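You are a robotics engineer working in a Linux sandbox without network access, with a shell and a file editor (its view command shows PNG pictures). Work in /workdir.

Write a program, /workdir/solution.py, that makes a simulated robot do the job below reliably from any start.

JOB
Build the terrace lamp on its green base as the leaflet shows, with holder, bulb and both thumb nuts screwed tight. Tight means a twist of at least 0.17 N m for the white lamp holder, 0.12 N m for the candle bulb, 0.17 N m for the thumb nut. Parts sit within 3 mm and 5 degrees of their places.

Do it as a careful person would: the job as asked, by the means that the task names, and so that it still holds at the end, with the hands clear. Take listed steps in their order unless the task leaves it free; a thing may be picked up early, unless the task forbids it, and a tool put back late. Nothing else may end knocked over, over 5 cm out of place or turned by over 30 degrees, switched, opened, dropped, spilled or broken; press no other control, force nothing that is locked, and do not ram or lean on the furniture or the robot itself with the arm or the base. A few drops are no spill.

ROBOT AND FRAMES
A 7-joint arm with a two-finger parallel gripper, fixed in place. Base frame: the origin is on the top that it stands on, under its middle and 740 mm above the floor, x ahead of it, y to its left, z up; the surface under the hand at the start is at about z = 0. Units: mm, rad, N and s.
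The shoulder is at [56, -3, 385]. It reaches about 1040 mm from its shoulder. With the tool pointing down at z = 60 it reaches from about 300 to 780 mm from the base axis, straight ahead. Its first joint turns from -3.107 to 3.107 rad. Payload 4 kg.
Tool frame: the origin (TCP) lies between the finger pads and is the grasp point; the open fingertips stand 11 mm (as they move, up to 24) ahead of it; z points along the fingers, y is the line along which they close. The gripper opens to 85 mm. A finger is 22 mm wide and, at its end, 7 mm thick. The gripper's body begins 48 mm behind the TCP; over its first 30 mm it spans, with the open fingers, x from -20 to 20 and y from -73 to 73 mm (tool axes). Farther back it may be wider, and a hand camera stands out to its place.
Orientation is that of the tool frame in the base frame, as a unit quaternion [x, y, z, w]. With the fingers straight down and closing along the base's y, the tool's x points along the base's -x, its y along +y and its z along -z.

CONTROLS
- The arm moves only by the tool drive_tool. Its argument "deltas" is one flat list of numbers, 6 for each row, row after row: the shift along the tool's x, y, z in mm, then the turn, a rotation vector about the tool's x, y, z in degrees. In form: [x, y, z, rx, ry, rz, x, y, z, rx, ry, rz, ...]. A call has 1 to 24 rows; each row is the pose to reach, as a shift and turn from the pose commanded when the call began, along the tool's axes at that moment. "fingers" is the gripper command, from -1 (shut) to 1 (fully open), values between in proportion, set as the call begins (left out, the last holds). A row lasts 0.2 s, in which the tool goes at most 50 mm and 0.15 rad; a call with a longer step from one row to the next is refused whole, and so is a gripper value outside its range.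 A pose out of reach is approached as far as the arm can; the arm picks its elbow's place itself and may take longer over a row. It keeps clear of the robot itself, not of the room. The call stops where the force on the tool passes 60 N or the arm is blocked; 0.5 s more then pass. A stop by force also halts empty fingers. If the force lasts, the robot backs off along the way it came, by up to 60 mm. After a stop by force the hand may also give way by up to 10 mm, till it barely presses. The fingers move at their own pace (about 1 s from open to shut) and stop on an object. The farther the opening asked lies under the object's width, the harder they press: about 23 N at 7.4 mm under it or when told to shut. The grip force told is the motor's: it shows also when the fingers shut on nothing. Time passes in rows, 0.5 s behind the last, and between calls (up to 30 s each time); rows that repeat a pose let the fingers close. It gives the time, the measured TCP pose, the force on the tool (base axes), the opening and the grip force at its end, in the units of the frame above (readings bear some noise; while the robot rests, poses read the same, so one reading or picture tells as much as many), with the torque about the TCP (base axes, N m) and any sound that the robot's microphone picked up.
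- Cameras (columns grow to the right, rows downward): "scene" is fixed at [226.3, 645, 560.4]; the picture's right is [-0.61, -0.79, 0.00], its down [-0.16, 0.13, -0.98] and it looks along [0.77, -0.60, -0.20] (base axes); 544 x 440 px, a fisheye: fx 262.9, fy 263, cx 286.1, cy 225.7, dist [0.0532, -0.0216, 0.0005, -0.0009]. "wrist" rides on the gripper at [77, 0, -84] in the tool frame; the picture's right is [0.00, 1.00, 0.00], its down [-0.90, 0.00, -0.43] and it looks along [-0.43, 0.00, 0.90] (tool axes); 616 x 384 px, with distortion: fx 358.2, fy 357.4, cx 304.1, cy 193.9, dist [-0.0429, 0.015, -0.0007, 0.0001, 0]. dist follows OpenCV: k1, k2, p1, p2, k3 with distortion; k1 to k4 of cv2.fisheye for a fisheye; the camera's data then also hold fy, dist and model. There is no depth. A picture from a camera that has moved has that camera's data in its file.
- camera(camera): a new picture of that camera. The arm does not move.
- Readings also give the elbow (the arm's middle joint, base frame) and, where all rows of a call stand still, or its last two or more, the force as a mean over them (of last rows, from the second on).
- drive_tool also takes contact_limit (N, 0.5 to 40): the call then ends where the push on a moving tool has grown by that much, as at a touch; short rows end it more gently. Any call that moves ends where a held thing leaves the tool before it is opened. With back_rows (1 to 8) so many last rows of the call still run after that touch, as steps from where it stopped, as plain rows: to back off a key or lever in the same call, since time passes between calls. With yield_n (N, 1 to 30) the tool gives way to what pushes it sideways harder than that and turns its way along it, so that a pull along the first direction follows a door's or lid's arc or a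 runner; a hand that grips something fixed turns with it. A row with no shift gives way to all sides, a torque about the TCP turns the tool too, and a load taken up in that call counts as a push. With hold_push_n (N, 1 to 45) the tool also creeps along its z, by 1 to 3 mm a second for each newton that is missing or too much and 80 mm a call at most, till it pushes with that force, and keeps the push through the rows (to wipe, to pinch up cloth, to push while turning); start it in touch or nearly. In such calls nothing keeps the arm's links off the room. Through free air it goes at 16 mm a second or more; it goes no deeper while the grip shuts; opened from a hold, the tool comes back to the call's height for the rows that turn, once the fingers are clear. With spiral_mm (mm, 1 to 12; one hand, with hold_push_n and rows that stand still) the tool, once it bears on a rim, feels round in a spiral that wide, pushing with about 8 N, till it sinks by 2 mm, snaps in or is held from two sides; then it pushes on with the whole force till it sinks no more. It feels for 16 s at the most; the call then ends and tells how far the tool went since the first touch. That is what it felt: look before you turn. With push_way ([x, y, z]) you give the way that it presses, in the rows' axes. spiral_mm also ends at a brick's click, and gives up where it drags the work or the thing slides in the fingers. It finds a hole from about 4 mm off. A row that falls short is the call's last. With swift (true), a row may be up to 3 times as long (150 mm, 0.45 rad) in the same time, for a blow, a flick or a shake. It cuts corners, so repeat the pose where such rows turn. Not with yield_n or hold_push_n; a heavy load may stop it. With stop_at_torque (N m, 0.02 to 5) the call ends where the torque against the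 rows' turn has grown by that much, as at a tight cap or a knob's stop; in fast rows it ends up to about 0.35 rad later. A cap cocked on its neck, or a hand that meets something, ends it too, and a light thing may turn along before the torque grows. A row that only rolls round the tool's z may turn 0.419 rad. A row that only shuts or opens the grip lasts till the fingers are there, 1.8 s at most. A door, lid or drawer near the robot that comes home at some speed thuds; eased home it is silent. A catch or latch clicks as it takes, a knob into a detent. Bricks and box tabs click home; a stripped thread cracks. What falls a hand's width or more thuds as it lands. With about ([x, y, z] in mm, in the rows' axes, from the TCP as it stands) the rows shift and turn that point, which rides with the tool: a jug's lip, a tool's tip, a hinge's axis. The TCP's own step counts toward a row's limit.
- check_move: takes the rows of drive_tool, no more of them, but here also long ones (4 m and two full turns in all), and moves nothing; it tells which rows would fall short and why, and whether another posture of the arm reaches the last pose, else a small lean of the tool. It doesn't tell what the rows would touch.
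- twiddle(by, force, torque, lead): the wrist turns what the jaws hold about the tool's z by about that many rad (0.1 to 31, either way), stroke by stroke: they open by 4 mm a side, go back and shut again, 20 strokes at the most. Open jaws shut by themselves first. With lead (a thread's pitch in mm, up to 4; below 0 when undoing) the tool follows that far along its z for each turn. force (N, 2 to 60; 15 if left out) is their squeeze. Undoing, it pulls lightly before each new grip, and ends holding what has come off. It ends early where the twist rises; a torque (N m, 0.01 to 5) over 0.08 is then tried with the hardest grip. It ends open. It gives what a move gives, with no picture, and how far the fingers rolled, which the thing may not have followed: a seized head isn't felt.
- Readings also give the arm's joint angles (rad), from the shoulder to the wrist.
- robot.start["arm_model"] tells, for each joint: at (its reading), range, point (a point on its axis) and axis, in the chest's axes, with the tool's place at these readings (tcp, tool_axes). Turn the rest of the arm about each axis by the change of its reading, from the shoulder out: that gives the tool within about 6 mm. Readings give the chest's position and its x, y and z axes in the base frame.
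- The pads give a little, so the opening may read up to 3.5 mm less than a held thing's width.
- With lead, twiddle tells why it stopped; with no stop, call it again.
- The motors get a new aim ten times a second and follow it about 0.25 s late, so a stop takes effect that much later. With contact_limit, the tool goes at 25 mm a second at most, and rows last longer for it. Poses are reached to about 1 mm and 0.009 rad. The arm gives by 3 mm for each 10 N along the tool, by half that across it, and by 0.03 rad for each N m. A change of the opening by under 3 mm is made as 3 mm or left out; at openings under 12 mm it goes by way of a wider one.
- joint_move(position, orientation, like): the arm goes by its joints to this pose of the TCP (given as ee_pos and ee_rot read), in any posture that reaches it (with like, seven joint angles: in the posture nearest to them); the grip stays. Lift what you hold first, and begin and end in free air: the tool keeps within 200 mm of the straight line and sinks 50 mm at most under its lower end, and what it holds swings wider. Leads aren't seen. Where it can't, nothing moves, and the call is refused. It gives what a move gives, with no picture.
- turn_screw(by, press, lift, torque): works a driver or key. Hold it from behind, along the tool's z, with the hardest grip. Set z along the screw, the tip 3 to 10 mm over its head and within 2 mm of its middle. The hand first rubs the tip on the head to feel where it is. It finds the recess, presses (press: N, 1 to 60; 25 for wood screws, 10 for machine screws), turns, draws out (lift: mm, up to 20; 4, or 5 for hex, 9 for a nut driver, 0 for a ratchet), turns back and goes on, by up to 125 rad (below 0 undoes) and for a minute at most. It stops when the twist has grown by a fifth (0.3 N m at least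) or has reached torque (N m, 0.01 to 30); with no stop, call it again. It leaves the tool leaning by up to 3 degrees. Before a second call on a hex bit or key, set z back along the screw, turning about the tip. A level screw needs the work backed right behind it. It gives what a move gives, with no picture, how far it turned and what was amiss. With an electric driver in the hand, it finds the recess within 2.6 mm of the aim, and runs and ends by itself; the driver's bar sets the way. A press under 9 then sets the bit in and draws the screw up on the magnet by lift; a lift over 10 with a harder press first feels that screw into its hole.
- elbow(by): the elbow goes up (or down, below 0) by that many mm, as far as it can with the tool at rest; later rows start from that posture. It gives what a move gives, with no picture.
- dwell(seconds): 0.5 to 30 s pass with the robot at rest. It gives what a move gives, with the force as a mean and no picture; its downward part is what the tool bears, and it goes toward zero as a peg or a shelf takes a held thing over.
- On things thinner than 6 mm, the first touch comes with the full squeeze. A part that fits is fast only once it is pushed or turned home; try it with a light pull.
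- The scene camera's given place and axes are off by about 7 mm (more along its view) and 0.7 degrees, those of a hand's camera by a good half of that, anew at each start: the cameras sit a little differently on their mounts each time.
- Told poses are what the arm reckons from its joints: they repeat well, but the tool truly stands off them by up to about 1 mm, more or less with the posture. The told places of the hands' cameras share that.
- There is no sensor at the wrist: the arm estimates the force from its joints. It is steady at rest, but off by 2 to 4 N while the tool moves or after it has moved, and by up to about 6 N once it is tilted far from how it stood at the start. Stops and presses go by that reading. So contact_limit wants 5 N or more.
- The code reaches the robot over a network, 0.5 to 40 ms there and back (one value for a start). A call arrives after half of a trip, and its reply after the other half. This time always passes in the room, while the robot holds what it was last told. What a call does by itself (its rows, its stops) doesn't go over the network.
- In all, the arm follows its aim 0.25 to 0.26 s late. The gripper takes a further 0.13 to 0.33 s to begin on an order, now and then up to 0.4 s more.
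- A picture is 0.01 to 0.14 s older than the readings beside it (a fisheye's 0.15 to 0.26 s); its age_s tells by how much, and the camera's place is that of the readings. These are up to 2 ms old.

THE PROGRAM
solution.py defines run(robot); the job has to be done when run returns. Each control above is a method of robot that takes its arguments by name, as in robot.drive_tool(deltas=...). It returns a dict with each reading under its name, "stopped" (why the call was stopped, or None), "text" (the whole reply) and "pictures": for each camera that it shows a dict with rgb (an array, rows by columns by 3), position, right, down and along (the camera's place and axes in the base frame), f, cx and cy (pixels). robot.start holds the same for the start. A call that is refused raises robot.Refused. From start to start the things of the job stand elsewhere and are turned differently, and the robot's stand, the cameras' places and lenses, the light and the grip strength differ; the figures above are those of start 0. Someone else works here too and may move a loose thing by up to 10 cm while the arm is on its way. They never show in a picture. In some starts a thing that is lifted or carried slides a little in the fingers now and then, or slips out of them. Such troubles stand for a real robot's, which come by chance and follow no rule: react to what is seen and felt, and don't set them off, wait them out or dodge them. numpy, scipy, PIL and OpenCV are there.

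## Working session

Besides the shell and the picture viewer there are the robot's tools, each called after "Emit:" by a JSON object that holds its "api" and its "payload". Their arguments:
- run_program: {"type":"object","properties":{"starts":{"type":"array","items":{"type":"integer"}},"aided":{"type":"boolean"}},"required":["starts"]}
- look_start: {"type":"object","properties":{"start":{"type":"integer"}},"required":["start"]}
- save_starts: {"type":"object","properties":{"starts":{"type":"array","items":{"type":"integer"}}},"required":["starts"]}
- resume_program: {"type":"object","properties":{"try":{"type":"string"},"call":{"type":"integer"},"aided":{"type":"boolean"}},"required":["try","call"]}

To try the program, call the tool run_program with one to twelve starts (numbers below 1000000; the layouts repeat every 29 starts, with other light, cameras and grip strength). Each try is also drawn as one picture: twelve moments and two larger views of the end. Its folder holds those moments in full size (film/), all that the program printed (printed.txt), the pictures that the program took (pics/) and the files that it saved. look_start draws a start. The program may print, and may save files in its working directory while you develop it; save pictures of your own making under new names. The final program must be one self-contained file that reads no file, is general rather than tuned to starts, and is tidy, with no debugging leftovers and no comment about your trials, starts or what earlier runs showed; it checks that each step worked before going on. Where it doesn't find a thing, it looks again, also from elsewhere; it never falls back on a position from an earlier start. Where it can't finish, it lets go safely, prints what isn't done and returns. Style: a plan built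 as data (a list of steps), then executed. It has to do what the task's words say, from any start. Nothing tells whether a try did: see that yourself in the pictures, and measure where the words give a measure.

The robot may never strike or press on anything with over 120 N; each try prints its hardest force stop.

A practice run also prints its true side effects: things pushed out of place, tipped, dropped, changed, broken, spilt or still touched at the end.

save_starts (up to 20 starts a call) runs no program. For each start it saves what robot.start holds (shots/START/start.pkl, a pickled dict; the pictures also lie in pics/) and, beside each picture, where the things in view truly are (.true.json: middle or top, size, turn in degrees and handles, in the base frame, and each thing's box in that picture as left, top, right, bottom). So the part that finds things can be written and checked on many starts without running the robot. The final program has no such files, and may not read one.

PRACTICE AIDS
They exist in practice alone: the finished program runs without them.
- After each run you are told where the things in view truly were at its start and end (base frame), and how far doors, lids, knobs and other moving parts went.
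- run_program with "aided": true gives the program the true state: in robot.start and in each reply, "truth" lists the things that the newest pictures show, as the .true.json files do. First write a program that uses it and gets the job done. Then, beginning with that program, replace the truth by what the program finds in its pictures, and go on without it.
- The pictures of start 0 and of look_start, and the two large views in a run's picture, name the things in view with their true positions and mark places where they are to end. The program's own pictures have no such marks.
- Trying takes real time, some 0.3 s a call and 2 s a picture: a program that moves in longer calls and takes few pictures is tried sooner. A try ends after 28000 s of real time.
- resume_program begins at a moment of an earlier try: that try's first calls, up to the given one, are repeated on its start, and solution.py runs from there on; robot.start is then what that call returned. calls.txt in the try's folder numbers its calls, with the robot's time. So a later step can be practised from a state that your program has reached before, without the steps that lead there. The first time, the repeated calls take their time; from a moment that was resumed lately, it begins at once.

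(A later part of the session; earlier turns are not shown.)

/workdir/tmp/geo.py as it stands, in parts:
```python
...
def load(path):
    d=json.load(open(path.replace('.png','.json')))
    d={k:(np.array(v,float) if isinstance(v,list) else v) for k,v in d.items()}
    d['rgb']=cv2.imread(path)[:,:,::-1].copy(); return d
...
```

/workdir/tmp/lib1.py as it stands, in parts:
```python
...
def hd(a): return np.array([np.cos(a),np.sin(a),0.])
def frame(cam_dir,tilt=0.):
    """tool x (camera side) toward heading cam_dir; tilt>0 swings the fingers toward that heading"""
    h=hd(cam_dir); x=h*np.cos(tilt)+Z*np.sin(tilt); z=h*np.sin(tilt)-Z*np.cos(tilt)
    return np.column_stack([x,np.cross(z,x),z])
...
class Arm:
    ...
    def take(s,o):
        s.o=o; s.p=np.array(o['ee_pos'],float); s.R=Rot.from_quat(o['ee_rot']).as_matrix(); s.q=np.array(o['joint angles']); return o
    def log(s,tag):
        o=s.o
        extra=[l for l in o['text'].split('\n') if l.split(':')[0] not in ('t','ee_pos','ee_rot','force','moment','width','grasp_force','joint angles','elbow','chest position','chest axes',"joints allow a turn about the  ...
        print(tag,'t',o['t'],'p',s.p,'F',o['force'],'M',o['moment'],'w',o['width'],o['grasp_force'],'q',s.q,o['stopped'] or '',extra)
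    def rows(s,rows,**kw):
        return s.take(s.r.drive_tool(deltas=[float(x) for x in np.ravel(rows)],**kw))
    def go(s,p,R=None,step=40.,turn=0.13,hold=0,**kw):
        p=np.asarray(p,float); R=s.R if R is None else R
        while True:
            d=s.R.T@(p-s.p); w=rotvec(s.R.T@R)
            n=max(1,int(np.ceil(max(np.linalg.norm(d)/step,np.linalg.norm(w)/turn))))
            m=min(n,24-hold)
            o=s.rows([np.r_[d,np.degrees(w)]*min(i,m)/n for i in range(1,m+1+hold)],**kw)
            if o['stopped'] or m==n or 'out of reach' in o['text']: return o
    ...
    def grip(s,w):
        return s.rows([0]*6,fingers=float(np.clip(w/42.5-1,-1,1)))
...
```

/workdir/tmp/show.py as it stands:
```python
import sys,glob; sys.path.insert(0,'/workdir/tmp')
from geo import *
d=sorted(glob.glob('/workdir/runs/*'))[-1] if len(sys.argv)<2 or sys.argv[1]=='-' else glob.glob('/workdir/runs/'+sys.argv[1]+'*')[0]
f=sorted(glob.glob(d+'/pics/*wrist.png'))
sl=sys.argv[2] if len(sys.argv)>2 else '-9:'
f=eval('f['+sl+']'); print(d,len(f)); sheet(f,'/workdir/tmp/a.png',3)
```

```bash
cd /workdir; cut -c1-170 runs/026_start0/printed.txt ; python tmp/show.py 026 -9:
```

```text
j t 323.0 p [481.8 -95.6 230.2] F [-0.6, 1.7, 0.2] M [-0.49, -0.07, 0.02] w 44.8 0.0 q [-0.32  0.36 -0.02  2.16 -0.33  0.3   0.59]  []
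at t 326.7 p [476.5 -96.1  28.4] F [0.3, -0.6, 1.9] M [-0.15, 0.09, 0.28] w 44.8 0.2 q [-0.54  0.98 -0.32  2.24 -0.34 -0.41  0.73]  []
grip t 328.0 p [477.  -96.2  28.7] F [-2.1, 0.2, 0.8] M [-0.37, -0.18, 0.16] w 24.8 22.7 q [-0.55  0.98 -0.33  2.24 -0.33 -0.41  0.73]  ['mean force: [-1.39, -0.26, 1.38]
    nut [483.0, -96.0, 7.0] -131.0 1 [0.0, 14.0]
    nut [482.0, -97.0, 136.0] -131.0 1 [129.0, 143.0]
over t 336.2 p [ 439.1 -220.1   94.6] F [-0.6, -0.6, 1.3] M [-0.02, -0.17, 0.17] w 24.8 23.5 q [-0.93  0.79 -0.34  2.17 -0.2  -0.06  0.91]  []
    nut [445.0, -220.0, 73.0] -131.0 0 [66.0, 80.0]
down t 338.3 p [ 438.7 -219.7   85.2] F [-0.6, -0.6, 2.7] M [0.11, -0.24, 0.17] w 24.8 22.6 q [-0.94  0.82 -0.35  2.17 -0.18 -0.08  0.92] stopped in row 8: the force on t
[-0.1  0.6 56.5]
    nut [444.0, -220.0, 63.0] -130.0 0 [56.0, 70.0]
sw t 340.1 p [ 439.7 -216.3   84.9] F [0.7, -0.9, 1.1] M [0.17, -0.17, 0.36] w 24.8 23.2 q [-0.54  0.78 -0.14  2.24 -0.79 -0.29  0.47]  []
    nut [444.0, -220.0, 63.0] -175.0 0 [56.0, 70.0]
open t 341.2 p [ 439.4 -216.9   85. ] F [-0.5, -1.8, 1.9] M [0.08, -0.07, 0.28] w 32.8 0.0 q [-0.55  0.78 -0.14  2.24 -0.79 -0.29  0.47]  ['mean force: [-0.22, -1.62, 1.7
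back t 344.1 p [ 439.5 -223.8   84.5] F [0.0, 0.5, 0.3] M [-0.29, 0.05, 0.12] w 32.8 0.0 q [-1.15  0.94 -0.55  1.92  0.21  0.39  1.38]  []
shut t 346.0 p [ 439.5 -224.    85.6] F [-3.2, 2.1, 2.7] M [-0.45, 0.02, -0.03] w 24.8 22.8 q [-1.15  0.93 -0.55  1.91  0.21  0.39  1.38]  ['mean force: [-0.91, 1.88, 0.3
sw t 349.0 p [ 439.3 -215.8   85.1] F [-3.6, 1.2, 4.3] M [-0.11, -0.03, 0.11] w 24.8 23.6 q [-0.53  0.78 -0.13  2.24 -0.77 -0.29  0.45]  []
    nut [444.0, -220.0, 63.0] 97.0 0 [56.0, 70.0]
open t 350.6 p [ 439.3 -215.9   85.2] F [-1.2, -0.7, 1.2] M [-0.15, -0.03, 0.1] w 32.8 0.1 q [-0.53  0.78 -0.13  2.24 -0.76 -0.29  0.45]  ['mean force: [-1.27, -0.38, 0.9
back t 353.4 p [ 440.  -223.9   84.2] F [-1.2, 2.3, 1.2] M [-0.61, -0.12, 0.03] w 32.8 0.0 q [-1.18  0.95 -0.59  1.92  0.31  0.39  1.3 ]  []
shut t 354.6 p [ 439.7 -223.5   84.1] F [-2.3, 1.6, 0.3] M [-0.29, -0.19, 0.06] w 24.8 22.5 q [-1.18  0.95 -0.59  1.92  0.31  0.39  1.29]  ['mean force: [-1.69, 1.46, 0.4
sw t 357.5 p [ 439.6 -215.6   83.8] F [-2.6, 1.4, 3.0] M [0.06, -0.04, 0.14] w 24.8 23.0 q [-0.52  0.78 -0.12  2.24 -0.74 -0.29  0.42]  []
    nut [444.0, -220.0, 63.0] 8.0 0 [56.0, 70.0]
open t 358.9 p [ 440.3 -216.5   83.8] F [0.3, -0.6, 1.2] M [-0.26, 0.04, 0.14] w 32.8 0.1 q [-0.52  0.78 -0.11  2.24 -0.74 -0.29  0.42]  ['mean force: [-0.51, -0.3, 1.63]
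back t 361.8 p [ 439.6 -224.4   84. ] F [-0.6, 0.4, -0.9] M [-0.1, -0.18, 0.12] w 32.8 0.0 q [-1.18  0.95 -0.59  1.92  0.29  0.38  1.32]  []
shut t 362.9 p [ 439.3 -224.2   84. ] F [-1.6, 1.5, -1.2] M [-0.07, -0.18, 0.1] w 24.8 23.0 q [-1.18  0.95 -0.59  1.92  0.29  0.39  1.32]  ['mean force: [-0.99, 1.12, -1.
sw t 365.8 p [ 439.6 -215.7   83.8] F [-3.3, 1.2, 0.8] M [0.12, -0.26, 0.3] w 24.3 22.2 q [-0.5   0.78 -0.1   2.24 -0.72 -0.3   0.38]  []
    nut [444.0, -220.0, 63.0] -79.0 0 [56.0, 70.0]
open t 366.9 p [ 440.5 -216.5   83.7] F [-1.1, -0.7, 1.2] M [-0.01, -0.1, 0.25] w 33.6 0.1 q [-0.5   0.78 -0.09  2.24 -0.72 -0.29  0.39]  ['mean force: [-1.79, -0.16, 0.9
back t 369.8 p [ 440.  -224.9   84.2] F [0.4, 0.6, -1.3] M [-0.36, -0.06, 0.06] w 33.6 0.1 q [-1.2   0.96 -0.61  1.92  0.32  0.39  1.3 ]  []
shut t 371.1 p [ 439.2 -223.8   84. ] F [-0.6, 2.3, 0.2] M [-0.35, 0.05, 0.2] w 24.3 23.1 q [-1.2   0.96 -0.61  1.92  0.32  0.39  1.3 ]  ['mean force: [-0.2, 1.59, -0.22]
sw t 374.0 p [ 439.6 -215.8   83.5] F [-1.3, 2.0, 1.2] M [0.05, -0.08, 0.2] w 23.2 22.7 q [-0.51  0.79 -0.12  2.25 -0.7  -0.32  0.37]  []
    nut [444.0, -220.0, 62.0] -157.0 0 [55.0, 69.0]
/workdir/runs/026_start0 9
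```

View /workdir/tmp/a.png

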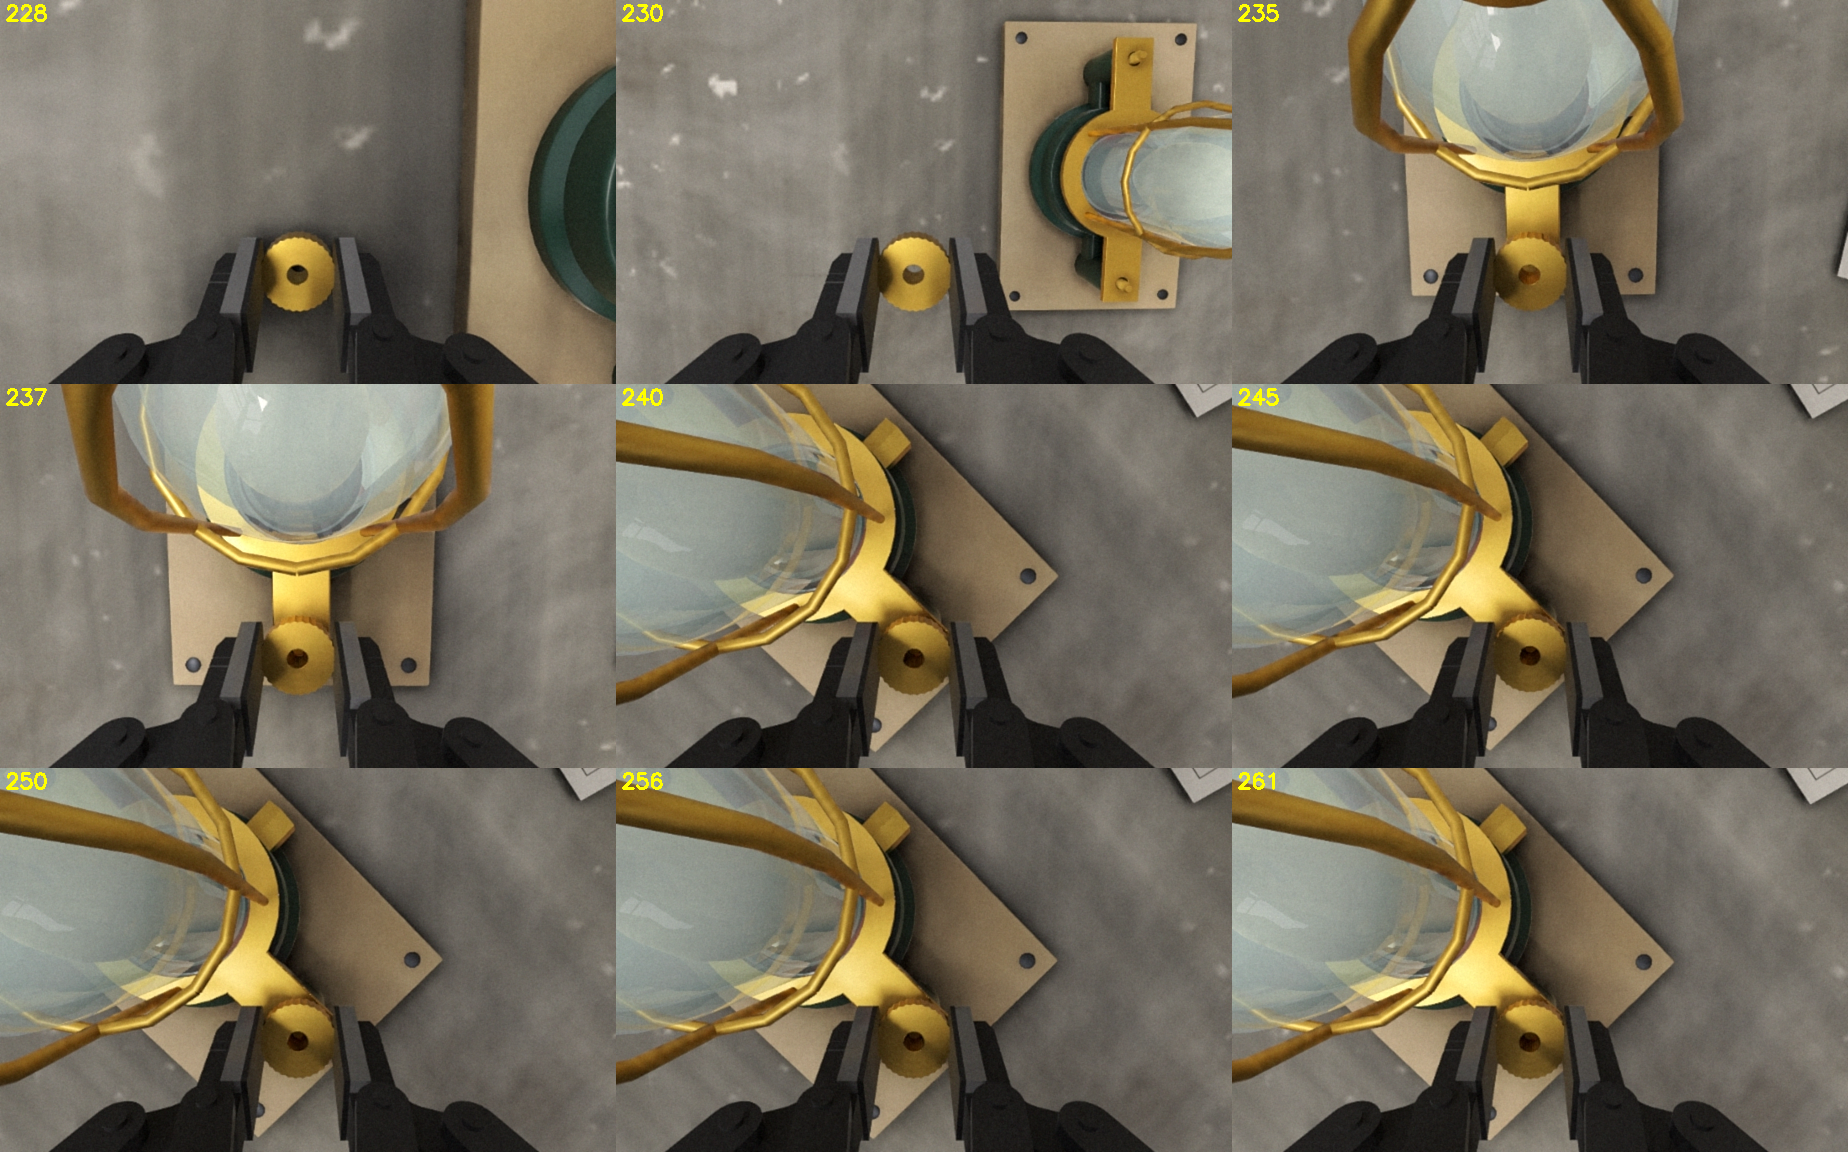

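```bash
cd /workdir; tail -1 runs/026_start0/calls.txt; cat tmp/lib1.py > solution.py; cat >> solution.py <<'E'

def gt(a,name,near):
    o=a.r.camera(camera='wrist')
    t=[t for t in o['truth'] if name in t['name'] and np.linalg.norm(np.array(t['centre'])-near)<60]
    for u in t: print('   ',name,u['centre'],u['yaw'],u['tilt'],u['foot_top_z'])
def swing(a,piv,ang,dz=0,step=8.,hold=0,**kw):
    n=int(np.ceil(abs(ang)/step)); ax=a.R.T@Z
    return a.rows([np.r_[ax*dz*min(i,n)/n,ax*ang*min(i,n)/n] for i in range(0,n+1+hold)],about=[float(x) for x in piv],**kw)
def run(robot):
    a=Arm(robot); B=np.array([509.8,-220.1,0]); S=B-[66,0,0]
    th=np.radians(20); R=frame(0,th); h=hd(0)
    corner=R@[-11,0,24]; off=-corner+Z*2.5-7*h      # TCP from nut bottom centre
    piv=-R.T@off
    swing(a,piv,-15,fingers=-1)
    for k in range(21):
        o=swing(a,piv,120,step=15,swift=True,fingers=34/42.5-1); m0=o['moment'][2]
        o=swing(a,piv,-120,-.33,step=15,swift=True,fingers=-1)
        print(k,o['t'],a.p+a.R@piv-S,o['force'],m0,o['moment'],o['width'],o['grasp_force'],o.get('sound'),o['stopped'],a.q)
        if k%3==0 or k>13: gt(a,'nut',a.p)
        if o['stopped']: break
    a.grip(34); a.log('end')
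E
```

```text
222 374.0 s camera
```

Emit:
{"api": "resume_program", "payload": {"try": "026_start0", "call": 222, "aided": true}}

```text
start 0: the program ran to its end; ended at 501 s after 56 calls; force stops 0; side effects: wl guard is still touched; picture: runs/027_start0/film.png
truly, at the start (base frame, mm): red gasket middle [690.0, -280.0, 15.0], turned 90.0 degrees; lamp glass middle [364.0, -319.0, 56.0], turned -83.0 degrees; brass guard middle [211.0, -258.0, 64.0], turned 129.0 degrees; white lamp holder middle [563.0, -100.0, 16.0], turned -125.0 degrees; candle bulb middle [684.0, -44.0, 18.0], turned -129.0 degrees; thumb nut middle [328.0, -221.0, 7.0], turned -56.0 degrees; thumb nut middle [482.0, -96.0, 7.0], turned -131.0 degrees; leaflet middle [610.0, -515.0, 133.0], turned 172.0 degrees
truly, at the end (base frame, mm): red gasket middle [510.0, -220.0, 39.0], turned 94.0 degrees; lamp glass middle [510.0, -221.0, 97.0], turned -83.0 degrees; brass guard middle [511.0, -220.0, 110.0], turned 179.0 degrees; white lamp holder middle [510.0, -220.0, 52.0], turned -130.0 degrees; candle bulb middle [510.0, -220.0, 92.0], turned 48.0 degrees; thumb nut middle [328.0, -221.0, 7.0], turned -56.0 degrees; thumb nut middle [444.0, -220.0, 57.0], turned -146.0 degrees; leaflet middle [610.0, -515.0, 133.0], turned 172.0 degrees
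38] [-2.0, 2.7, 1.2] 0.17 [0.01, 0.14, 0.22] 23.2 23.2 None None [-0.17  0.8   0.25  2.18 -0.73 -0.1   0.02]
8 428.3 [-0.4  -0.2  52.16] [-1.2, -0.3, 1.9] 0.06 [-0.07, 0.03, 0.18] 24.8 23.0 None None [-0.13  0.81  0.3   2.17 -0.64 -0.05 -0.09]
9 434.2 [-0.78 -0.02 51.06] [-2.2, 0.9, 1.2] 0.11 [0.13, -0.23, 0.18] 24.8 23.1 None None [-0.12  0.81  0.31  2.17 -0.62 -0.05 -0.11]
    nut [444.0, -220.0, 59.0] 83.0 0 [52.0, 66.0]
10 440.1 [-1.06  0.51 51.35] [-2.3, 1.5, 0.3] 0.09 [0.24, -0.18, 0.17] 23.2 22.9 None None [-0.1   0.81  0.33  2.16 -0.57 -0.04 -0.17]
11 446.1 [-0.79  0.1  50.91] [-1.1, 2.7, 1.3] 0.11 [-0.16, 0.11, 0.04] 24.8 22.9 None None [-0.12  0.81  0.32  2.15 -0.52 -0.02 -0.2 ]
12 452.5 [-1.03  0.9  49.86] [-1.1, 1.0, 0.7] 0.23 [0.2, -0.33, 0.17] 24.8 23.0 None None [-0.14  0.81  0.31  2.15 -0.61 -0.02 -0.11]
    nut [444.0, -220.0, 58.0] 84.0 0 [51.0, 65.0]
13 459.1 [-0.96  0.31 50.26] [-2.6, 1.6, 0.7] 0.1 [0.26, -0.27, 0.21] 23.2 22.9 None None [-0.13  0.81  0.32  2.15 -0.67 -0.   -0.05]
14 464.9 [-0.42 -0.08 50.55] [-0.9, 0.6, 1.5] -0.02 [-0.02, -0.18, -0.03] 24.3 22.2 None None [-0.14  0.81  0.31  2.15 -0.64 -0.01 -0.07]
    nut [444.0, -220.0, 57.0] -137.0 0 [50.0, 64.0]
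15 471.0 [-0.4  -0.39 50.14] [-2.6, 0.0, 0.7] 0.1 [0.0, -0.31, 0.12] 24.8 22.1 None None [-0.14  0.81  0.31  2.14 -0.62 -0.01 -0.09]
    nut [444.0, -220.0, 57.0] -144.0 0 [50.0, 64.0]
16 476.8 [-0.24 -0.19 49.53] [-2.1, -1.7, 1.2] 0.06 [-0.15, -0.21, 0.17] 24.8 23.0 None None [-0.15  0.81  0.3   2.15 -0.66 -0.01 -0.04]
    nut [444.0, -220.0, 57.0] -144.0 0 [50.0, 64.0]
17 482.4 [-0.39 -0.27 49.33] [-1.9, 1.2, 1.0] 0.02 [-0.02, -0.18, 0.19] 24.8 22.5 None None [-0.15  0.81  0.3   2.14 -0.65 -0.01 -0.06]
    nut [444.0, -220.0, 57.0] -144.0 0 [50.0, 64.0]
18 488.1 [-0.26 -0.33 48.9 ] [-3.0, -0.2, 0.1] 0.08 [-0.28, -0.4, 0.21] 24.8 22.5 None None [-0.15  0.81  0.31  2.13 -0.68  0.01 -0.01]
    nut [444.0, -220.0, 57.0] -145.0 0 [50.0, 64.0]
19 493.6 [-0.27 -0.45 48.57] [-3.0, -0.8, 2.9] 0.11 [0.16, 0.01, 0.3] 24.8 23.2 None None [-0.18  0.81  0.28  2.14 -0.64  0.01 -0.04]
    nut [444.0, -220.0, 57.0] -146.0 0 [50.0, 64.0]
20 499.2 [-0.43  0.2  48.24] [-2.7, 1.6, 1.7] -0.1 [-0.5, -0.18, 0.41] 24.8 22.7 None None [-0.18  0.81  0.29  2.13 -0.67  0.02 -0.01]
    nut [444.0, -220.0, 57.0] -146.0 0 [50.0, 64.0]
end t 500.8 p [ 440.1 -217.2   76.8] F [-5.3, 0.6, 0.1] M [-0.37, -0.2, 0.4] w 33.3 0.0 q [-0.19  0.8   0.27  2.14 -0.67  0.01 -0.01]  ['mean force: [-3.96, 0.72, 0.69]']
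```

```bash
cd /workdir; cut -c1-190 runs/027_start0/printed.txt
```

```text
0 380.9 [-0.62  0.8  53.86] [-2.8, 1.8, 0.8] 0.09 [-0.16, -0.06, 0.26] 24.8 22.9 None None [-0.31  0.79  0.04  2.21 -0.99 -0.26  0.29]
    nut [444.0, -220.0, 62.0] 67.0 0 [55.0, 69.0]
1 386.8 [-0.   -0.78 54.38] [0.8, 0.2, 2.1] -0.08 [-0.15, 0.03, 0.15] 23.2 22.8 None None [-0.29  0.79  0.06  2.21 -0.96 -0.25  0.27]
2 392.7 [-0.8   0.97 53.76] [-1.0, 2.8, 0.6] 0.1 [-0.07, 0.06, 0.29] 24.8 23.3 None None [-0.26  0.79  0.11  2.21 -0.91 -0.23  0.2 ]
3 398.5 [-0.59  0.54 53.51] [-1.7, 2.5, 1.0] 0.12 [-0.15, 0.02, 0.22] 24.8 22.8 None None [-0.25  0.79  0.13  2.21 -0.85 -0.21  0.14]
    nut [444.0, -220.0, 61.0] 84.0 0 [54.0, 68.0]
4 404.6 [-0.73  0.89 52.88] [-1.5, 2.4, 2.1] 0.07 [0.15, -0.06, 0.13] 23.2 22.8 None None [-0.25  0.79  0.13  2.2  -0.85 -0.19  0.15]
5 410.3 [-0.56  0.31 52.93] [-2.5, 2.0, 2.0] -0.03 [0.07, -0.22, 0.13] 24.8 22.8 None None [-0.21  0.79  0.19  2.19 -0.81 -0.15  0.1 ]
6 416.2 [-0.72  0.24 52.91] [-1.6, 2.2, 1.2] 0.08 [-0.02, -0.22, 0.23] 24.8 22.5 None None [-0.18  0.79  0.23  2.19 -0.79 -0.12  0.07]
    nut [444.0, -220.0, 60.0] 83.0 0 [53.0, 67.0]
7 422.0 [-0.96  0.8  52.38] [-2.0, 2.7, 1.2] 0.17 [0.01, 0.14, 0.22] 23.2 23.2 None None [-0.17  0.8   0.25  2.18 -0.73 -0.1   0.02]
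8 428.3 [-0.4  -0.2  52.16] [-1.2, -0.3, 1.9] 0.06 [-0.07, 0.03, 0.18] 24.8 23.0 None None [-0.13  0.81  0.3   2.17 -0.64 -0.05 -0.09]
9 434.2 [-0.78 -0.02 51.06] [-2.2, 0.9, 1.2] 0.11 [0.13, -0.23, 0.18] 24.8 23.1 None None [-0.12  0.81  0.31  2.17 -0.62 -0.05 -0.11]
    nut [444.0, -220.0, 59.0] 83.0 0 [52.0, 66.0]
10 440.1 [-1.06  0.51 51.35] [-2.3, 1.5, 0.3] 0.09 [0.24, -0.18, 0.17] 23.2 22.9 None None [-0.1   0.81  0.33  2.16 -0.57 -0.04 -0.17]
11 446.1 [-0.79  0.1  50.91] [-1.1, 2.7, 1.3] 0.11 [-0.16, 0.11, 0.04] 24.8 22.9 None None [-0.12  0.81  0.32  2.15 -0.52 -0.02 -0.2 ]
12 452.5 [-1.03  0.9  49.86] [-1.1, 1.0, 0.7] 0.23 [0.2, -0.33, 0.17] 24.8 23.0 None None [-0.14  0.81  0.31  2.15 -0.61 -0.02 -0.11]
    nut [444.0, -220.0, 58.0] 84.0 0 [51.0, 65.0]
13 459.1 [-0.96  0.31 50.26] [-2.6, 1.6, 0.7] 0.1 [0.26, -0.27, 0.21] 23.2 22.9 None None [-0.13  0.81  0.32  2.15 -0.67 -0.   -0.05]
14 464.9 [-0.42 -0.08 50.55] [-0.9, 0.6, 1.5] -0.02 [-0.02, -0.18, -0.03] 24.3 22.2 None None [-0.14  0.81  0.31  2.15 -0.64 -0.01 -0.07]
    nut [444.0, -220.0, 57.0] -137.0 0 [50.0, 64.0]
15 471.0 [-0.4  -0.39 50.14] [-2.6, 0.0, 0.7] 0.1 [0.0, -0.31, 0.12] 24.8 22.1 None None [-0.14  0.81  0.31  2.14 -0.62 -0.01 -0.09]
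    nut [444.0, -220.0, 57.0] -144.0 0 [50.0, 64.0]
16 476.8 [-0.24 -0.19 49.53] [-2.1, -1.7, 1.2] 0.06 [-0.15, -0.21, 0.17] 24.8 23.0 None None [-0.15  0.81  0.3   2.15 -0.66 -0.01 -0.04]
    nut [444.0, -220.0, 57.0] -144.0 0 [50.0, 64.0]
17 482.4 [-0.39 -0.27 49.33] [-1.9, 1.2, 1.0] 0.02 [-0.02, -0.18, 0.19] 24.8 22.5 None None [-0.15  0.81  0.3   2.14 -0.65 -0.01 -0.06]
    nut [444.0, -220.0, 57.0] -144.0 0 [50.0, 64.0]
18 488.1 [-0.26 -0.33 48.9 ] [-3.0, -0.2, 0.1] 0.08 [-0.28, -0.4, 0.21] 24.8 22.5 None None [-0.15  0.81  0.31  2.13 -0.68  0.01 -0.01]
    nut [444.0, -220.0, 57.0] -145.0 0 [50.0, 64.0]
19 493.6 [-0.27 -0.45 48.57] [-3.0, -0.8, 2.9] 0.11 [0.16, 0.01, 0.3] 24.8 23.2 None None [-0.18  0.81  0.28  2.14 -0.64  0.01 -0.04]
    nut [444.0, -220.0, 57.0] -146.0 0 [50.0, 64.0]
20 499.2 [-0.43  0.2  48.24] [-2.7, 1.6, 1.7] -0.1 [-0.5, -0.18, 0.41] 24.8 22.7 None None [-0.18  0.81  0.29  2.13 -0.67  0.02 -0.01]
    nut [444.0, -220.0, 57.0] -146.0 0 [50.0, 64.0]
end t 500.8 p [ 440.1 -217.2   76.8] F [-5.3, 0.6, 0.1] M [-0.37, -0.2, 0.4] w 33.3 0.0 q [-0.19  0.8   0.27  2.14 -0.67  0.01 -0.01]  ['mean force: [-3.96, 0.72, 0.69]']
```

```bash
cd /workdir; tail -1 runs/027_start0/calls.txt; cat tmp/lib1.py > solution.py; cat >> solution.py <<'E'

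def gt(a,name,near):
    o=a.r.camera(camera='wrist')
    t=[t for t in o['truth'] if name in t['name'] and np.linalg.norm(np.array(t['centre'])-near)<60]
    for u in t: print('   ',name,u['centre'],u['yaw'],u['tilt'],u['foot_top_z'])
def swing(a,piv,ang,dz=0,step=8.,hold=0,**kw):
    n=int(np.ceil(abs(ang)/step)); ax=a.R.T@Z
    return a.rows([np.r_[ax*dz*min(i,n)/n,ax*ang*min(i,n)/n] for i in range(0,n+1+hold)],about=[float(x) for x in piv],**kw)
def run(robot):
    a=Arm(robot); B=np.array([509.8,-220.1,0]); S=B-[66,0,0]
    th=np.radians(20); R=frame(0,th); h=hd(0)
    corner=R@[-11,0,24]; off=-corner+Z*2.5-7*h      # TCP from nut bottom centre
    piv=-R.T@off
    swing(a,piv,80,2.5,fingers=34/42.5-1)
    for ang,step in ((30,3),(30,6),(20,2),(45,4),(30,3)):
        o=swing(a,piv,-ang,step=step,fingers=-1); print(ang,step,a.p+a.R@piv-S,o['force'],o['moment'],o['width'])
        for k in range(2): print('     ',robot.dwell(seconds=.5)['moment'])
        o=a.grip(34); print('  open',o['force'],o['moment']); gt(a,'nut',a.p)
        swing(a,piv,ang,fingers=34/42.5-1)
    # upright, short twiddle
    a.go(S+Z*110-Z*0+[-20,0,0],frame(np.radians(40),0)); a.log('up')
    a.go(S+Z*100,step=5,contact_limit=6); a.log('dn');a.go(S+Z*78,step=5,contact_limit=6); a.log('dn')
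    o=a.take(robot.twiddle(by=0.25,force=23,torque=0.25,lead=1)); print(o['text']); gt(a,'nut',a.p)
    for k in range(8):
        o=a.rows([[0,0,0,0,0,2*i] for i in range(1,6)],contact_limit=6); a.log('roll'); 
        if o['stopped']: break
E
```

```text
278 500.8 s drive_tool
```

Emit:
{"api": "resume_program", "payload": {"try": "027_start0", "call": 278, "aided": true}}

```text
start 0: the program ran to its end; ended at 555 s after 38 calls; force stops 0; side effects: wl guard is still touched; picture: runs/028_start0/film.png
truly, at the start (base frame, mm): red gasket middle [690.0, -280.0, 15.0], turned 90.0 degrees; lamp glass middle [364.0, -319.0, 56.0], turned -83.0 degrees; brass guard middle [211.0, -258.0, 64.0], turned 129.0 degrees; white lamp holder middle [563.0, -100.0, 16.0], turned -125.0 degrees; candle bulb middle [684.0, -44.0, 18.0], turned -129.0 degrees; thumb nut middle [328.0, -221.0, 7.0], turned -56.0 degrees; thumb nut middle [482.0, -96.0, 7.0], turned -131.0 degrees; leaflet middle [610.0, -515.0, 133.0], turned 172.0 degrees
truly, at the end (base frame, mm): red gasket middle [510.0, -220.0, 39.0], turned 94.0 degrees; lamp glass middle [510.0, -221.0, 97.0], turned -83.0 degrees; brass guard middle [511.0, -220.0, 110.0], turned 179.0 degrees; white lamp holder middle [510.0, -220.0, 52.0], turned -130.0 degrees; candle bulb middle [510.0, -220.0, 92.0], turned 48.0 degrees; thumb nut middle [328.0, -221.0, 7.0], turned -56.0 degrees; thumb nut middle [444.0, -220.0, 57.0], turned -148.0 degrees; leaflet middle [610.0, -515.0, 133.0], turned 172.0 degrees
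] [-0.11, 0.15, 0.26] 24.8
      [0.01, 0.14, 0.17]
      [-0.23, 0.14, 0.08]
  open [0.0, -0.3, 1.2] [-0.15, 0.18, 0.11]
    nut [444.0, -220.0, 57.0] -147.0 0 [50.0, 64.0]
30 6 [-0.25  0.29 50.63] [0.1, 0.3, 1.1] [-0.31, 0.03, 0.27] 24.8
      [-0.27, 0.02, 0.16]
      [-0.42, 0.09, 0.17]
  open [0.7, 0.3, 0.2] [-0.33, 0.07, 0.12]
    nut [444.0, -220.0, 57.0] -147.0 0 [50.0, 64.0]
20 2 [ 0.24  0.52 50.75] [0.0, 0.4, 1.0] [-0.18, -0.02, 0.35] 24.3
      [-0.27, 0.06, 0.25]
      [-0.03, -0.04, 0.28]
  open [-0.2, -0.1, 1.0] [-0.14, 0.0, 0.13]
    nut [444.0, -220.0, 57.0] -147.0 0 [50.0, 64.0]
45 4 [ 0.23 -0.15 50.22] [-1.1, 1.3, 1.7] [-0.18, -0.14, 0.06] 24.3
      [-0.11, -0.15, -0.02]
      [-0.1, -0.16, -0.01]
  open [-0.6, 0.7, 1.7] [-0.27, -0.1, 0.05]
    nut [444.0, -220.0, 57.0] -148.0 0 [50.0, 64.0]
30 3 [-0.16  0.12 50.93] [-1.7, 0.4, 1.1] [-0.23, -0.15, 0.2] 24.8
      [-0.16, -0.21, 0.07]
      [-0.37, -0.13, 0.07]
  open [-1.8, 0.3, 0.8] [-0.26, -0.18, 0.02]
    nut [444.0, -220.0, 57.0] -148.0 0 [50.0, 64.0]
up t 543.4 p [ 423.8 -220.   109.7] F [0.8, 1.3, -0.6] M [-0.28, 0.26, 0.04] w 33.9 0.1 q [-0.75  0.76 -0.3   1.92  0.42  0.52  0.86]  []
dn t 545.0 p [ 444.1 -219.3  100. ] F [-1.0, 1.4, -0.1] M [-0.44, -0.1, 0.08] w 33.9 0.2 q [-0.72  0.8  -0.29  1.86  0.41  0.54  0.84]  []
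dn t 546.5 p [ 443.6 -220.8   78.1] F [-0.1, 0.9, 1.9] M [-0.4, -0.08, 0.05] w 33.9 0.0 q [-0.7   0.85 -0.27  1.87  0.43  0.49  0.83]  []
t: 552.5
ee_pos: [443.1, -220.2, 77.7]
ee_rot: [0.975, 0.222, 0.0, -0.003]
force: [0.7, 1.6, 1.3]
mean force: [0.69, 1.55, 1.17]
moment: [-0.37, 0.08, 0.07]
width: 38.1
grasp_force: 0.0
joint angles: [-0.668, 0.84, -0.211, 1.871, 0.342, 0.469, 0.665]
elbow: [301.0, -198.0, 667.0]
chest position: [-0.2, -0.0, 384.8]
chest axes: [[1.0, 0.0, 0.0], [0.0, 1.0, 0.0], [0.0, 0.0, 1.0]]
fingers rolled: 0.244
strokes: 1
    nut [444.0, -220.0, 57.0] -148.0 0 [50.0, 64.0]
roll t 554.0 p [ 442.8 -217.4   77.6] F [-1.8, 5.9, -0.3] M [-0.64, -0.35, 0.5] w 38.1 0.1 q [-0.62  0.83 -0.15  1.89  0.29  0.44  0.54]  []
roll t 555.3 p [ 442.  -213.3   77.6] F [-1.5, 2.2, 0.0] M [-0.33, -0.29, 0.2] w 38.1 0.1 q [-0.58  0.82 -0.12  1.91  0.27  0.42  0.48] stopped in row 4: the force on the tool changed by as much as was asked; the commanded pose now lies on the row's line, as far along as the tool got ["stopped in row 4: the force on the tool changed by as much as was asked; the commanded pose now lies on the row's line, as far along as the tool got"]
```

```bash
cd /workdir; cut -c1-250 runs/028_start0/printed.txt
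```

```text
30 3 [-0.4   0.26 50.44] [0.3, -0.4, 1.1] [-0.11, 0.15, 0.26] 24.8
      [0.01, 0.14, 0.17]
      [-0.23, 0.14, 0.08]
  open [0.0, -0.3, 1.2] [-0.15, 0.18, 0.11]
    nut [444.0, -220.0, 57.0] -147.0 0 [50.0, 64.0]
30 6 [-0.25  0.29 50.63] [0.1, 0.3, 1.1] [-0.31, 0.03, 0.27] 24.8
      [-0.27, 0.02, 0.16]
      [-0.42, 0.09, 0.17]
  open [0.7, 0.3, 0.2] [-0.33, 0.07, 0.12]
    nut [444.0, -220.0, 57.0] -147.0 0 [50.0, 64.0]
20 2 [ 0.24  0.52 50.75] [0.0, 0.4, 1.0] [-0.18, -0.02, 0.35] 24.3
      [-0.27, 0.06, 0.25]
      [-0.03, -0.04, 0.28]
  open [-0.2, -0.1, 1.0] [-0.14, 0.0, 0.13]
    nut [444.0, -220.0, 57.0] -147.0 0 [50.0, 64.0]
45 4 [ 0.23 -0.15 50.22] [-1.1, 1.3, 1.7] [-0.18, -0.14, 0.06] 24.3
      [-0.11, -0.15, -0.02]
      [-0.1, -0.16, -0.01]
  open [-0.6, 0.7, 1.7] [-0.27, -0.1, 0.05]
    nut [444.0, -220.0, 57.0] -148.0 0 [50.0, 64.0]
30 3 [-0.16  0.12 50.93] [-1.7, 0.4, 1.1] [-0.23, -0.15, 0.2] 24.8
      [-0.16, -0.21, 0.07]
      [-0.37, -0.13, 0.07]
  open [-1.8, 0.3, 0.8] [-0.26, -0.18, 0.02]
    nut [444.0, -220.0, 57.0] -148.0 0 [50.0, 64.0]
up t 543.4 p [ 423.8 -220.   109.7] F [0.8, 1.3, -0.6] M [-0.28, 0.26, 0.04] w 33.9 0.1 q [-0.75  0.76 -0.3   1.92  0.42  0.52  0.86]  []
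dn t 545.0 p [ 444.1 -219.3  100. ] F [-1.0, 1.4, -0.1] M [-0.44, -0.1, 0.08] w 33.9 0.2 q [-0.72  0.8  -0.29  1.86  0.41  0.54  0.84]  []
dn t 546.5 p [ 443.6 -220.8   78.1] F [-0.1, 0.9, 1.9] M [-0.4, -0.08, 0.05] w 33.9 0.0 q [-0.7   0.85 -0.27  1.87  0.43  0.49  0.83]  []
t: 552.5
ee_pos: [443.1, -220.2, 77.7]
ee_rot: [0.975, 0.222, 0.0, -0.003]
force: [0.7, 1.6, 1.3]
mean force: [0.69, 1.55, 1.17]
moment: [-0.37, 0.08, 0.07]
width: 38.1
grasp_force: 0.0
joint angles: [-0.668, 0.84, -0.211, 1.871, 0.342, 0.469, 0.665]
elbow: [301.0, -198.0, 667.0]
chest position: [-0.2, -0.0, 384.8]
chest axes: [[1.0, 0.0, 0.0], [0.0, 1.0, 0.0], [0.0, 0.0, 1.0]]
fingers rolled: 0.244
strokes: 1
    nut [444.0, -220.0, 57.0] -148.0 0 [50.0, 64.0]
roll t 554.0 p [ 442.8 -217.4   77.6] F [-1.8, 5.9, -0.3] M [-0.64, -0.35, 0.5] w 38.1 0.1 q [-0.62  0.83 -0.15  1.89  0.29  0.44  0.54]  []
roll t 555.3 p [ 442.  -213.3   77.6] F [-1.5, 2.2, 0.0] M [-0.33, -0.29, 0.2] w 38.1 0.1 q [-0.58  0.82 -0.12  1.91  0.27  0.42  0.48] stopped in row 4: the force on the tool changed by as much as was asked; the commanded pose now lies on the row's 
```

```bash
cd /workdir; tail -6 runs/028_start0/calls.txt; cat tmp/lib1.py > solution.py; cat >> solution.py <<'E'

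def gt(a,name,near):
    o=a.r.camera(camera='wrist')
    t=[t for t in o['truth'] if name in t['name'] and np.linalg.norm(np.array(t['centre'])-near)<60]
    for u in t: print('   ',name,u['centre'],u['yaw'],u['tilt'],u['foot_top_z'])
def roll(a,ang,step,**kw):
    n=int(np.ceil(abs(ang)/step))
    return a.rows([[0,0,0,0,0,ang*i/n] for i in range(0,n+1)],**kw)
def hdg(a): return round(np.degrees(np.arctan2(a.R[1,0],a.R[0,0])),1)
def ms(a,n=8): return np.array([a.r.dwell(seconds=.5)['moment'][2] for k in range(n)])
def run(robot):
    a=Arm(robot); B=np.array([509.8,-220.1,0]); S=B-[66,0,0]
    a.go(S+Z*77,frame(np.radians(47),0)); a.log('at')
    for f in (-.2,-1,-1):
        o=roll(a,19,2,fingers=f); print(f,hdg(a),o['moment'][2],o['width'],ms(a)); a.grip(34); print('   open',hdg(a),ms(a)); roll(a,-19,5)
    gt(a,'nut',a.p)
    for f in (-.2,-1):
      for tq in (.12,.2,.3):
        a.grip((f+1)*42.5); h0=hdg(a); o=roll(a,19,1,stop_at_torque=tq); print(f,tq,h0,hdg(a),o['stopped']); a.grip(34); a.go(S+Z*77,frame(np.radians(47),0))
    gt(a,'nut',a.p)
    roll(a,19,5); roll(a,-19,3,fingers=-1); gt(a,'nut',a.p); a.grip(34)
    o=a.take(robot.twiddle(by=0.33,force=23,torque=0.2,lead=1)); print(o['text'][-200:]); gt(a,'nut',a.p)
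E
```

```text
311 545.0 s drive_tool
312 546.5 s drive_tool
313 552.5 s twiddle
314 552.5 s camera
315 554.0 s drive_tool
316 555.3 s drive_tool
```

Emit:
{"api": "resume_program", "payload": {"try": "028_start0", "call": 314, "aided": true}}

```text
start 0: the program ran to its end; ended at 676 s after 90 calls; force stops 0; side effects: none; picture: runs/029_start0/film.png
truly, at the start (base frame, mm): red gasket middle [690.0, -280.0, 15.0], turned 90.0 degrees; lamp glass middle [364.0, -319.0, 56.0], turned -83.0 degrees; brass guard middle [211.0, -258.0, 64.0], turned 129.0 degrees; white lamp holder middle [563.0, -100.0, 16.0], turned -125.0 degrees; candle bulb middle [684.0, -44.0, 18.0], turned -129.0 degrees; thumb nut middle [328.0, -221.0, 7.0], turned -56.0 degrees; thumb nut middle [482.0, -96.0, 7.0], turned -131.0 degrees; leaflet middle [610.0, -515.0, 133.0], turned 172.0 degrees
truly, at the end (base frame, mm): red gasket middle [510.0, -220.0, 39.0], turned 94.0 degrees; lamp glass middle [510.0, -221.0, 97.0], turned -83.0 degrees; brass guard middle [511.0, -220.0, 110.0], turned 179.0 degrees; white lamp holder middle [510.0, -220.0, 52.0], turned -130.0 degrees; candle bulb middle [510.0, -220.0, 92.0], turned 48.0 degrees; thumb nut middle [328.0, -221.0, 7.0], turned -56.0 degrees; thumb nut middle [444.0, -220.0, 57.0], turned -151.0 degrees; leaflet middle [610.0, -515.0, 133.0], turned 172.0 degrees
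at t 553.6 p [ 442.5 -222.5   77.3] F [-2.4, -1.4, -0.8] M [-0.07, -0.35, -0.13] w 38.1 0.5 q [-0.72  0.85 -0.29  1.87  0.48  0.48  0.91]  []
-0.2 27.9 0.06 33.9 [0.06 0.05 0.06 0.06 0.05 0.06 0.06 0.06]
   open 28.0 [0.06 0.06 0.06 0.06 0.05 0.05 0.05 0.05]
-1 27.9 0.19 24.8 [ 0.11 -0.01  0.03  0.12 -0.04  0.03  0.12 -0.04]
   open 27.7 [0.05 0.05 0.05 0.05 0.05 0.05 0.05 0.05]
-1 27.9 0.1 24.8 [ 0.09 -0.12  0.02 -0.05 -0.14 -0.04  0.06 -0.05]
   open 27.7 [0.02 0.02 0.02 0.02 0.02 0.02 0.02 0.02]
    nut [444.0, -220.0, 57.0] -149.0 0 [50.0, 64.0]
-0.2 0.12 46.5 40.2 stopped in row 8: the torque grew by the amount asked; the commanded pose is now the measured one
-0.2 0.2 46.7 28.1 None
-0.2 0.3 46.7 27.8 None
-1 0.12 47.0 46.8 stopped in row 4: the torque grew by the amount asked; the commanded pose is now the measured one
-1 0.2 47.0 46.2 stopped in row 4: the torque grew by the amount asked; the commanded pose is now the measured one
-1 0.3 46.8 28.2 None
    nut [444.0, -220.0, 57.0] -151.0 0 [50.0, 64.0]
    nut [444.0, -220.0, 57.0] -151.0 0 [50.0, 64.0]
1, -0.222, 1.88, 0.356, 0.454, 0.721]
elbow: [297.9, -203.2, 666.9]
chest position: [-0.2, -0.0, 384.8]
chest axes: [[1.0, 0.0, 0.0], [0.0, 1.0, 0.0], [0.0, 0.0, 1.0]]
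fingers rolled: 0.332
strokes: 2
    nut [444.0, -220.0, 57.0] -151.0 0 [50.0, 64.0]
```

```bash
cd /workdir; cut -c1-250 runs/029_start0/printed.txt
```

```text
at t 553.6 p [ 442.5 -222.5   77.3] F [-2.4, -1.4, -0.8] M [-0.07, -0.35, -0.13] w 38.1 0.5 q [-0.72  0.85 -0.29  1.87  0.48  0.48  0.91]  []
-0.2 27.9 0.06 33.9 [0.06 0.05 0.06 0.06 0.05 0.06 0.06 0.06]
   open 28.0 [0.06 0.06 0.06 0.06 0.05 0.05 0.05 0.05]
-1 27.9 0.19 24.8 [ 0.11 -0.01  0.03  0.12 -0.04  0.03  0.12 -0.04]
   open 27.7 [0.05 0.05 0.05 0.05 0.05 0.05 0.05 0.05]
-1 27.9 0.1 24.8 [ 0.09 -0.12  0.02 -0.05 -0.14 -0.04  0.06 -0.05]
   open 27.7 [0.02 0.02 0.02 0.02 0.02 0.02 0.02 0.02]
    nut [444.0, -220.0, 57.0] -149.0 0 [50.0, 64.0]
-0.2 0.12 46.5 40.2 stopped in row 8: the torque grew by the amount asked; the commanded pose is now the measured one
-0.2 0.2 46.7 28.1 None
-0.2 0.3 46.7 27.8 None
-1 0.12 47.0 46.8 stopped in row 4: the torque grew by the amount asked; the commanded pose is now the measured one
-1 0.2 47.0 46.2 stopped in row 4: the torque grew by the amount asked; the commanded pose is now the measured one
-1 0.3 46.8 28.2 None
    nut [444.0, -220.0, 57.0] -151.0 0 [50.0, 64.0]
    nut [444.0, -220.0, 57.0] -151.0 0 [50.0, 64.0]
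1, -0.222, 1.88, 0.356, 0.454, 0.721]
elbow: [297.9, -203.2, 666.9]
chest position: [-0.2, -0.0, 384.8]
chest axes: [[1.0, 0.0, 0.0], [0.0, 1.0, 0.0], [0.0, 0.0, 1.0]]
fingers rolled: 0.332
strokes: 2
    nut [444.0, -220.0, 57.0] -151.0 0 [50.0, 64.0]
```

```bash
cd /workdir; ls tmp; cat > tmp/lay.py <<'E'
import json,glob,pickle,numpy as np,cv2
def layout(s):
    T={}
    for f in sorted(glob.glob(f'/workdir/shots/{s}/pics/*.true.json')):
        for t in json.load(open(f))['things']:
            T[(t['name'],tuple(t['centre']))]=t
    return list(T.values())
if __name__=='__main__':
    ims=[]
    for s in range(29):
        st=pickle.load(open(f'/workdir/shots/{s}/start.pkl','rb')); L=layout(s)
        im=np.full((400,330,3),255,np.uint8); k=.23
        P=lambda p:(int(70+p[0]*k),int(200-p[1]*k))
        for r in (240,725): cv2.circle(im,P((60,0)),int(r*k),(200,200,200),1)
        cv2.circle(im,P((60,0)),10,(0,0,0),-1)
        row=[]
        for t in L:
            n=t['name'];c=t['centre']
            if n=='leaflet':
                b=cv2.boxPoints(((c[0],c[1]),(420,193),t['yaw'])); cv2.polylines(im,[np.array([P(x) for x in b])],True,(90,90,90),1); continue
            col={'red':(0,0,255),'lam':(255,200,0),'bra':(0,160,200),'whi':(120,120,120),'can':(255,0,255),'thu':(0,130,0)}[n[:3]]
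            cv2.circle(im,P(c),max(2,int(t['size'][1]/2*k)),col,-1)
            if n[:3] in('bra','can'):
                d=np.array([np.cos(np.radians(t['yaw'])),np.sin(np.radians(t['yaw']))])*(78 if n[0]=='b' else 42); cv2.line(im,P(c[:2]-d),P(c[:2]+d),col,2)
            row.append(f"{n.split()[-1][:3]}{np.hypot(c[0]-60,c[1]):.0f}/{np.degrees(np.arctan2(c[1],c[0]-60)):.0f}")
        cv2.drawMarker(im,P(st['ee_pos']),(0,0,0),cv2.MARKER_CROSS,10)
        sc=st['pictures']['scene']['position']; cv2.drawMarker(im,P(sc),(255,0,0),cv2.MARKER_DIAMOND,10)
        cv2.putText(im,str(s),(5,20),0,.7,(0,0,0),2); cv2.rectangle(im,(0,0),(329,399),(0,0,0),1); ims.append(im)
        print(s,np.round(st['ee_pos']),np.round(sc),' '.join(row))
    ims.append(ims[0]*0)
    cv2.imwrite('/workdir/tmp/a.png',np.vstack([np.hstack(ims[i:i+6]) for i in range(0,30,6)]))
E
python tmp/lay.py
```

```text
a.png
a1.png
a2.png
b.png
ba0.py
c.png
geo.py
he0.npy
lib0.py
lib1.py
m1.py
m2.py
m3.py
m4.py
m5.py
mk.sh
ov.py
ov_scene_0.png
ov_scene_18.png
ov_scene_27.png
ov_scene_9.png
ov_wrist_0.png
ov_wrist_18.png
ov_wrist_27.png
ov_wrist_9.png
show.py
0 [ 331. -430.  290.] [226. 645. 560.] gas689/-24 gla441/-46 gua299/-60 hol513/-11 bul626/-4 nut347/-40 nut433/-13
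1 [ 387. -317.  321.] [ 395. -649.  555.] gas724/-71 gla374/-62 gua286/-94 hol694/-78 bul659/-52 nut443/-54 nut498/-60
2 [ 518. -288.  306.] [227. 497. 559.] gas644/-26 gla317/-9 gua293/-65 hol810/-18 bul643/-33 nut480/-42 nut521/-39
3 [430. 333. 316.] [ 222. -642.  721.] gas378/37 gla500/34 gua791/4 hol601/-0 bul393/-4 nut349/15 nut705/15
4 [355. 401. 353.] [  54. -496.  556.] gas308/36 gla436/-3 gua781/10 hol517/31 bul316/-23 nut679/20
5 [539. -68. 276.] [ 55. 493. 562.] gas446/48 gla705/33 gua689/12 hol432/38 bul512/50 nut796/31 nut558/9
6 [537. -85. 282.] [405. 497. 556.] gas342/23 gla670/18 gua813/32 hol350/35 bul583/4 nut390/8 nut617/37
7 [540. -61. 360.] [ 226. -499.  556.] gas624/-22 gla253/-2 gua251/-66 hol568/-9 bul735/-12 nut428/12 nut293/-29
8 [446.  24. 354.] [ 228. -499.  560.] gas429/-3 gla688/-22 gua686/-35 hol561/-5 bul355/-24 nut513/-36 nut767/-24
9 [376. 392. 343.] [ 50. 650. 714.] gas282/67 gla594/82 gua762/71 hol315/52 bul277/22 nut541/49 nut638/74
10 [ 520. -161.  293.] [  47. -494.  718.] gas377/48 gla659/27 gua782/14 hol589/36 bul299/50 nut473/13 nut347/16
11 [ 383. -386.  309.] [ 394. -497.  558.] gas748/-75 gla528/-97 gua323/-96 hol556/-56 bul458/-69 nut482/-91 nut357/-78
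12 [ 442. -256.  264.] [ 398. -650.  714.] gas679/-73 gla447/-99 gua294/-91 hol833/-71 bul757/-73 nut565/-61 nut387/-68
13 [541. 143. 319.] [217. 494. 558.] gas624/-22 gla419/3 gua318/-74 hol303/-6 bul731/-20 nut519/-31 nut396/-46
14 [406. 361. 302.] [ 406. -496.  558.] gas327/23 gla698/-0 gua810/3 hol275/-6 bul414/26 nut429/-16 nut473/-11
15 [469. 275. 331.] [ 395. -645.  718.] gas378/37 gla676/18 gua797/11 hol461/-0 bul278/16 nut359/10 nut559/7
16 [553.   2. 321.] [  50. -498.  714.] gas582/-35 gla304/-7 gua378/-85 hol672/-29 bul490/-29 nut512/-57 nut413/-23
17 [538.  80. 318.] [  54. -650.  715.] gas308/36 gla321/0 gua759/9 hol494/-5 bul494/32 nut589/25 nut396/-7
18 [455. 326. 260.] [ 57. 498. 559.] gas641/11 gla254/10 gua409/48 hol490/39 bul698/18 nut562/39 nut451/5
19 [ 332. -326.  283.] [ 402. -643.  558.] gas703/-68 gla350/-72 gua305/-101 hol425/-52 bul603/-51 nut395/-82 nut326/-56
20 [ 190. -418.  342.] [ 402. -647.  568.] gas703/-68 gla460/-45 gua280/-86 hol657/-60 bul553/-56 nut555/-79 nut523/-56
21 [ 453. -299.  358.] [  55. -645.  718.] gas638/-65 gla274/-108 gua312/-44 hol627/-45 bul725/-48 nut572/-56 nut318/-86
22 [413. 362. 308.] [  58. -500.  559.] gas327/23 gla674/14 gua799/8 hol424/27 bul633/6 nut304/4 nut672/-3
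23 [ 499. -213.  370.] [405. 494. 562.] gas711/-28 gla481/-51 gua252/-47 hol591/-14 bul861/-14 nut399/-44 nut534/-18
24 [530.  62. 344.] [397. 494. 557.] gas443/48 gla632/17 gua780/15 hol242/22 bul385/64 nut486/20 nut695/26
25 [579. -85. 262.] [402. 493. 558.] gas446/48 gla729/31 gua759/17 hol393/29 bul539/65 nut661/35 nut531/14
26 [465. 191. 329.] [219. 494. 557.] gas429/-3 gla675/-16 gua797/-35 hol432/-34 bul355/12 nut600/-11 nut715/-25
27 [ 391. -377.  277.] [226. 496. 558.] gas622/-61 gla283/-53 gua281/-101 hol764/-55 bul603/-39 nut373/-47 nut297/-33
28 [354. 399. 271.] [ 53. 643. 559.] gas604/16 gla308/44 gua343/74 hol480/46 bul661/33 nut394/14 nut584/37
```

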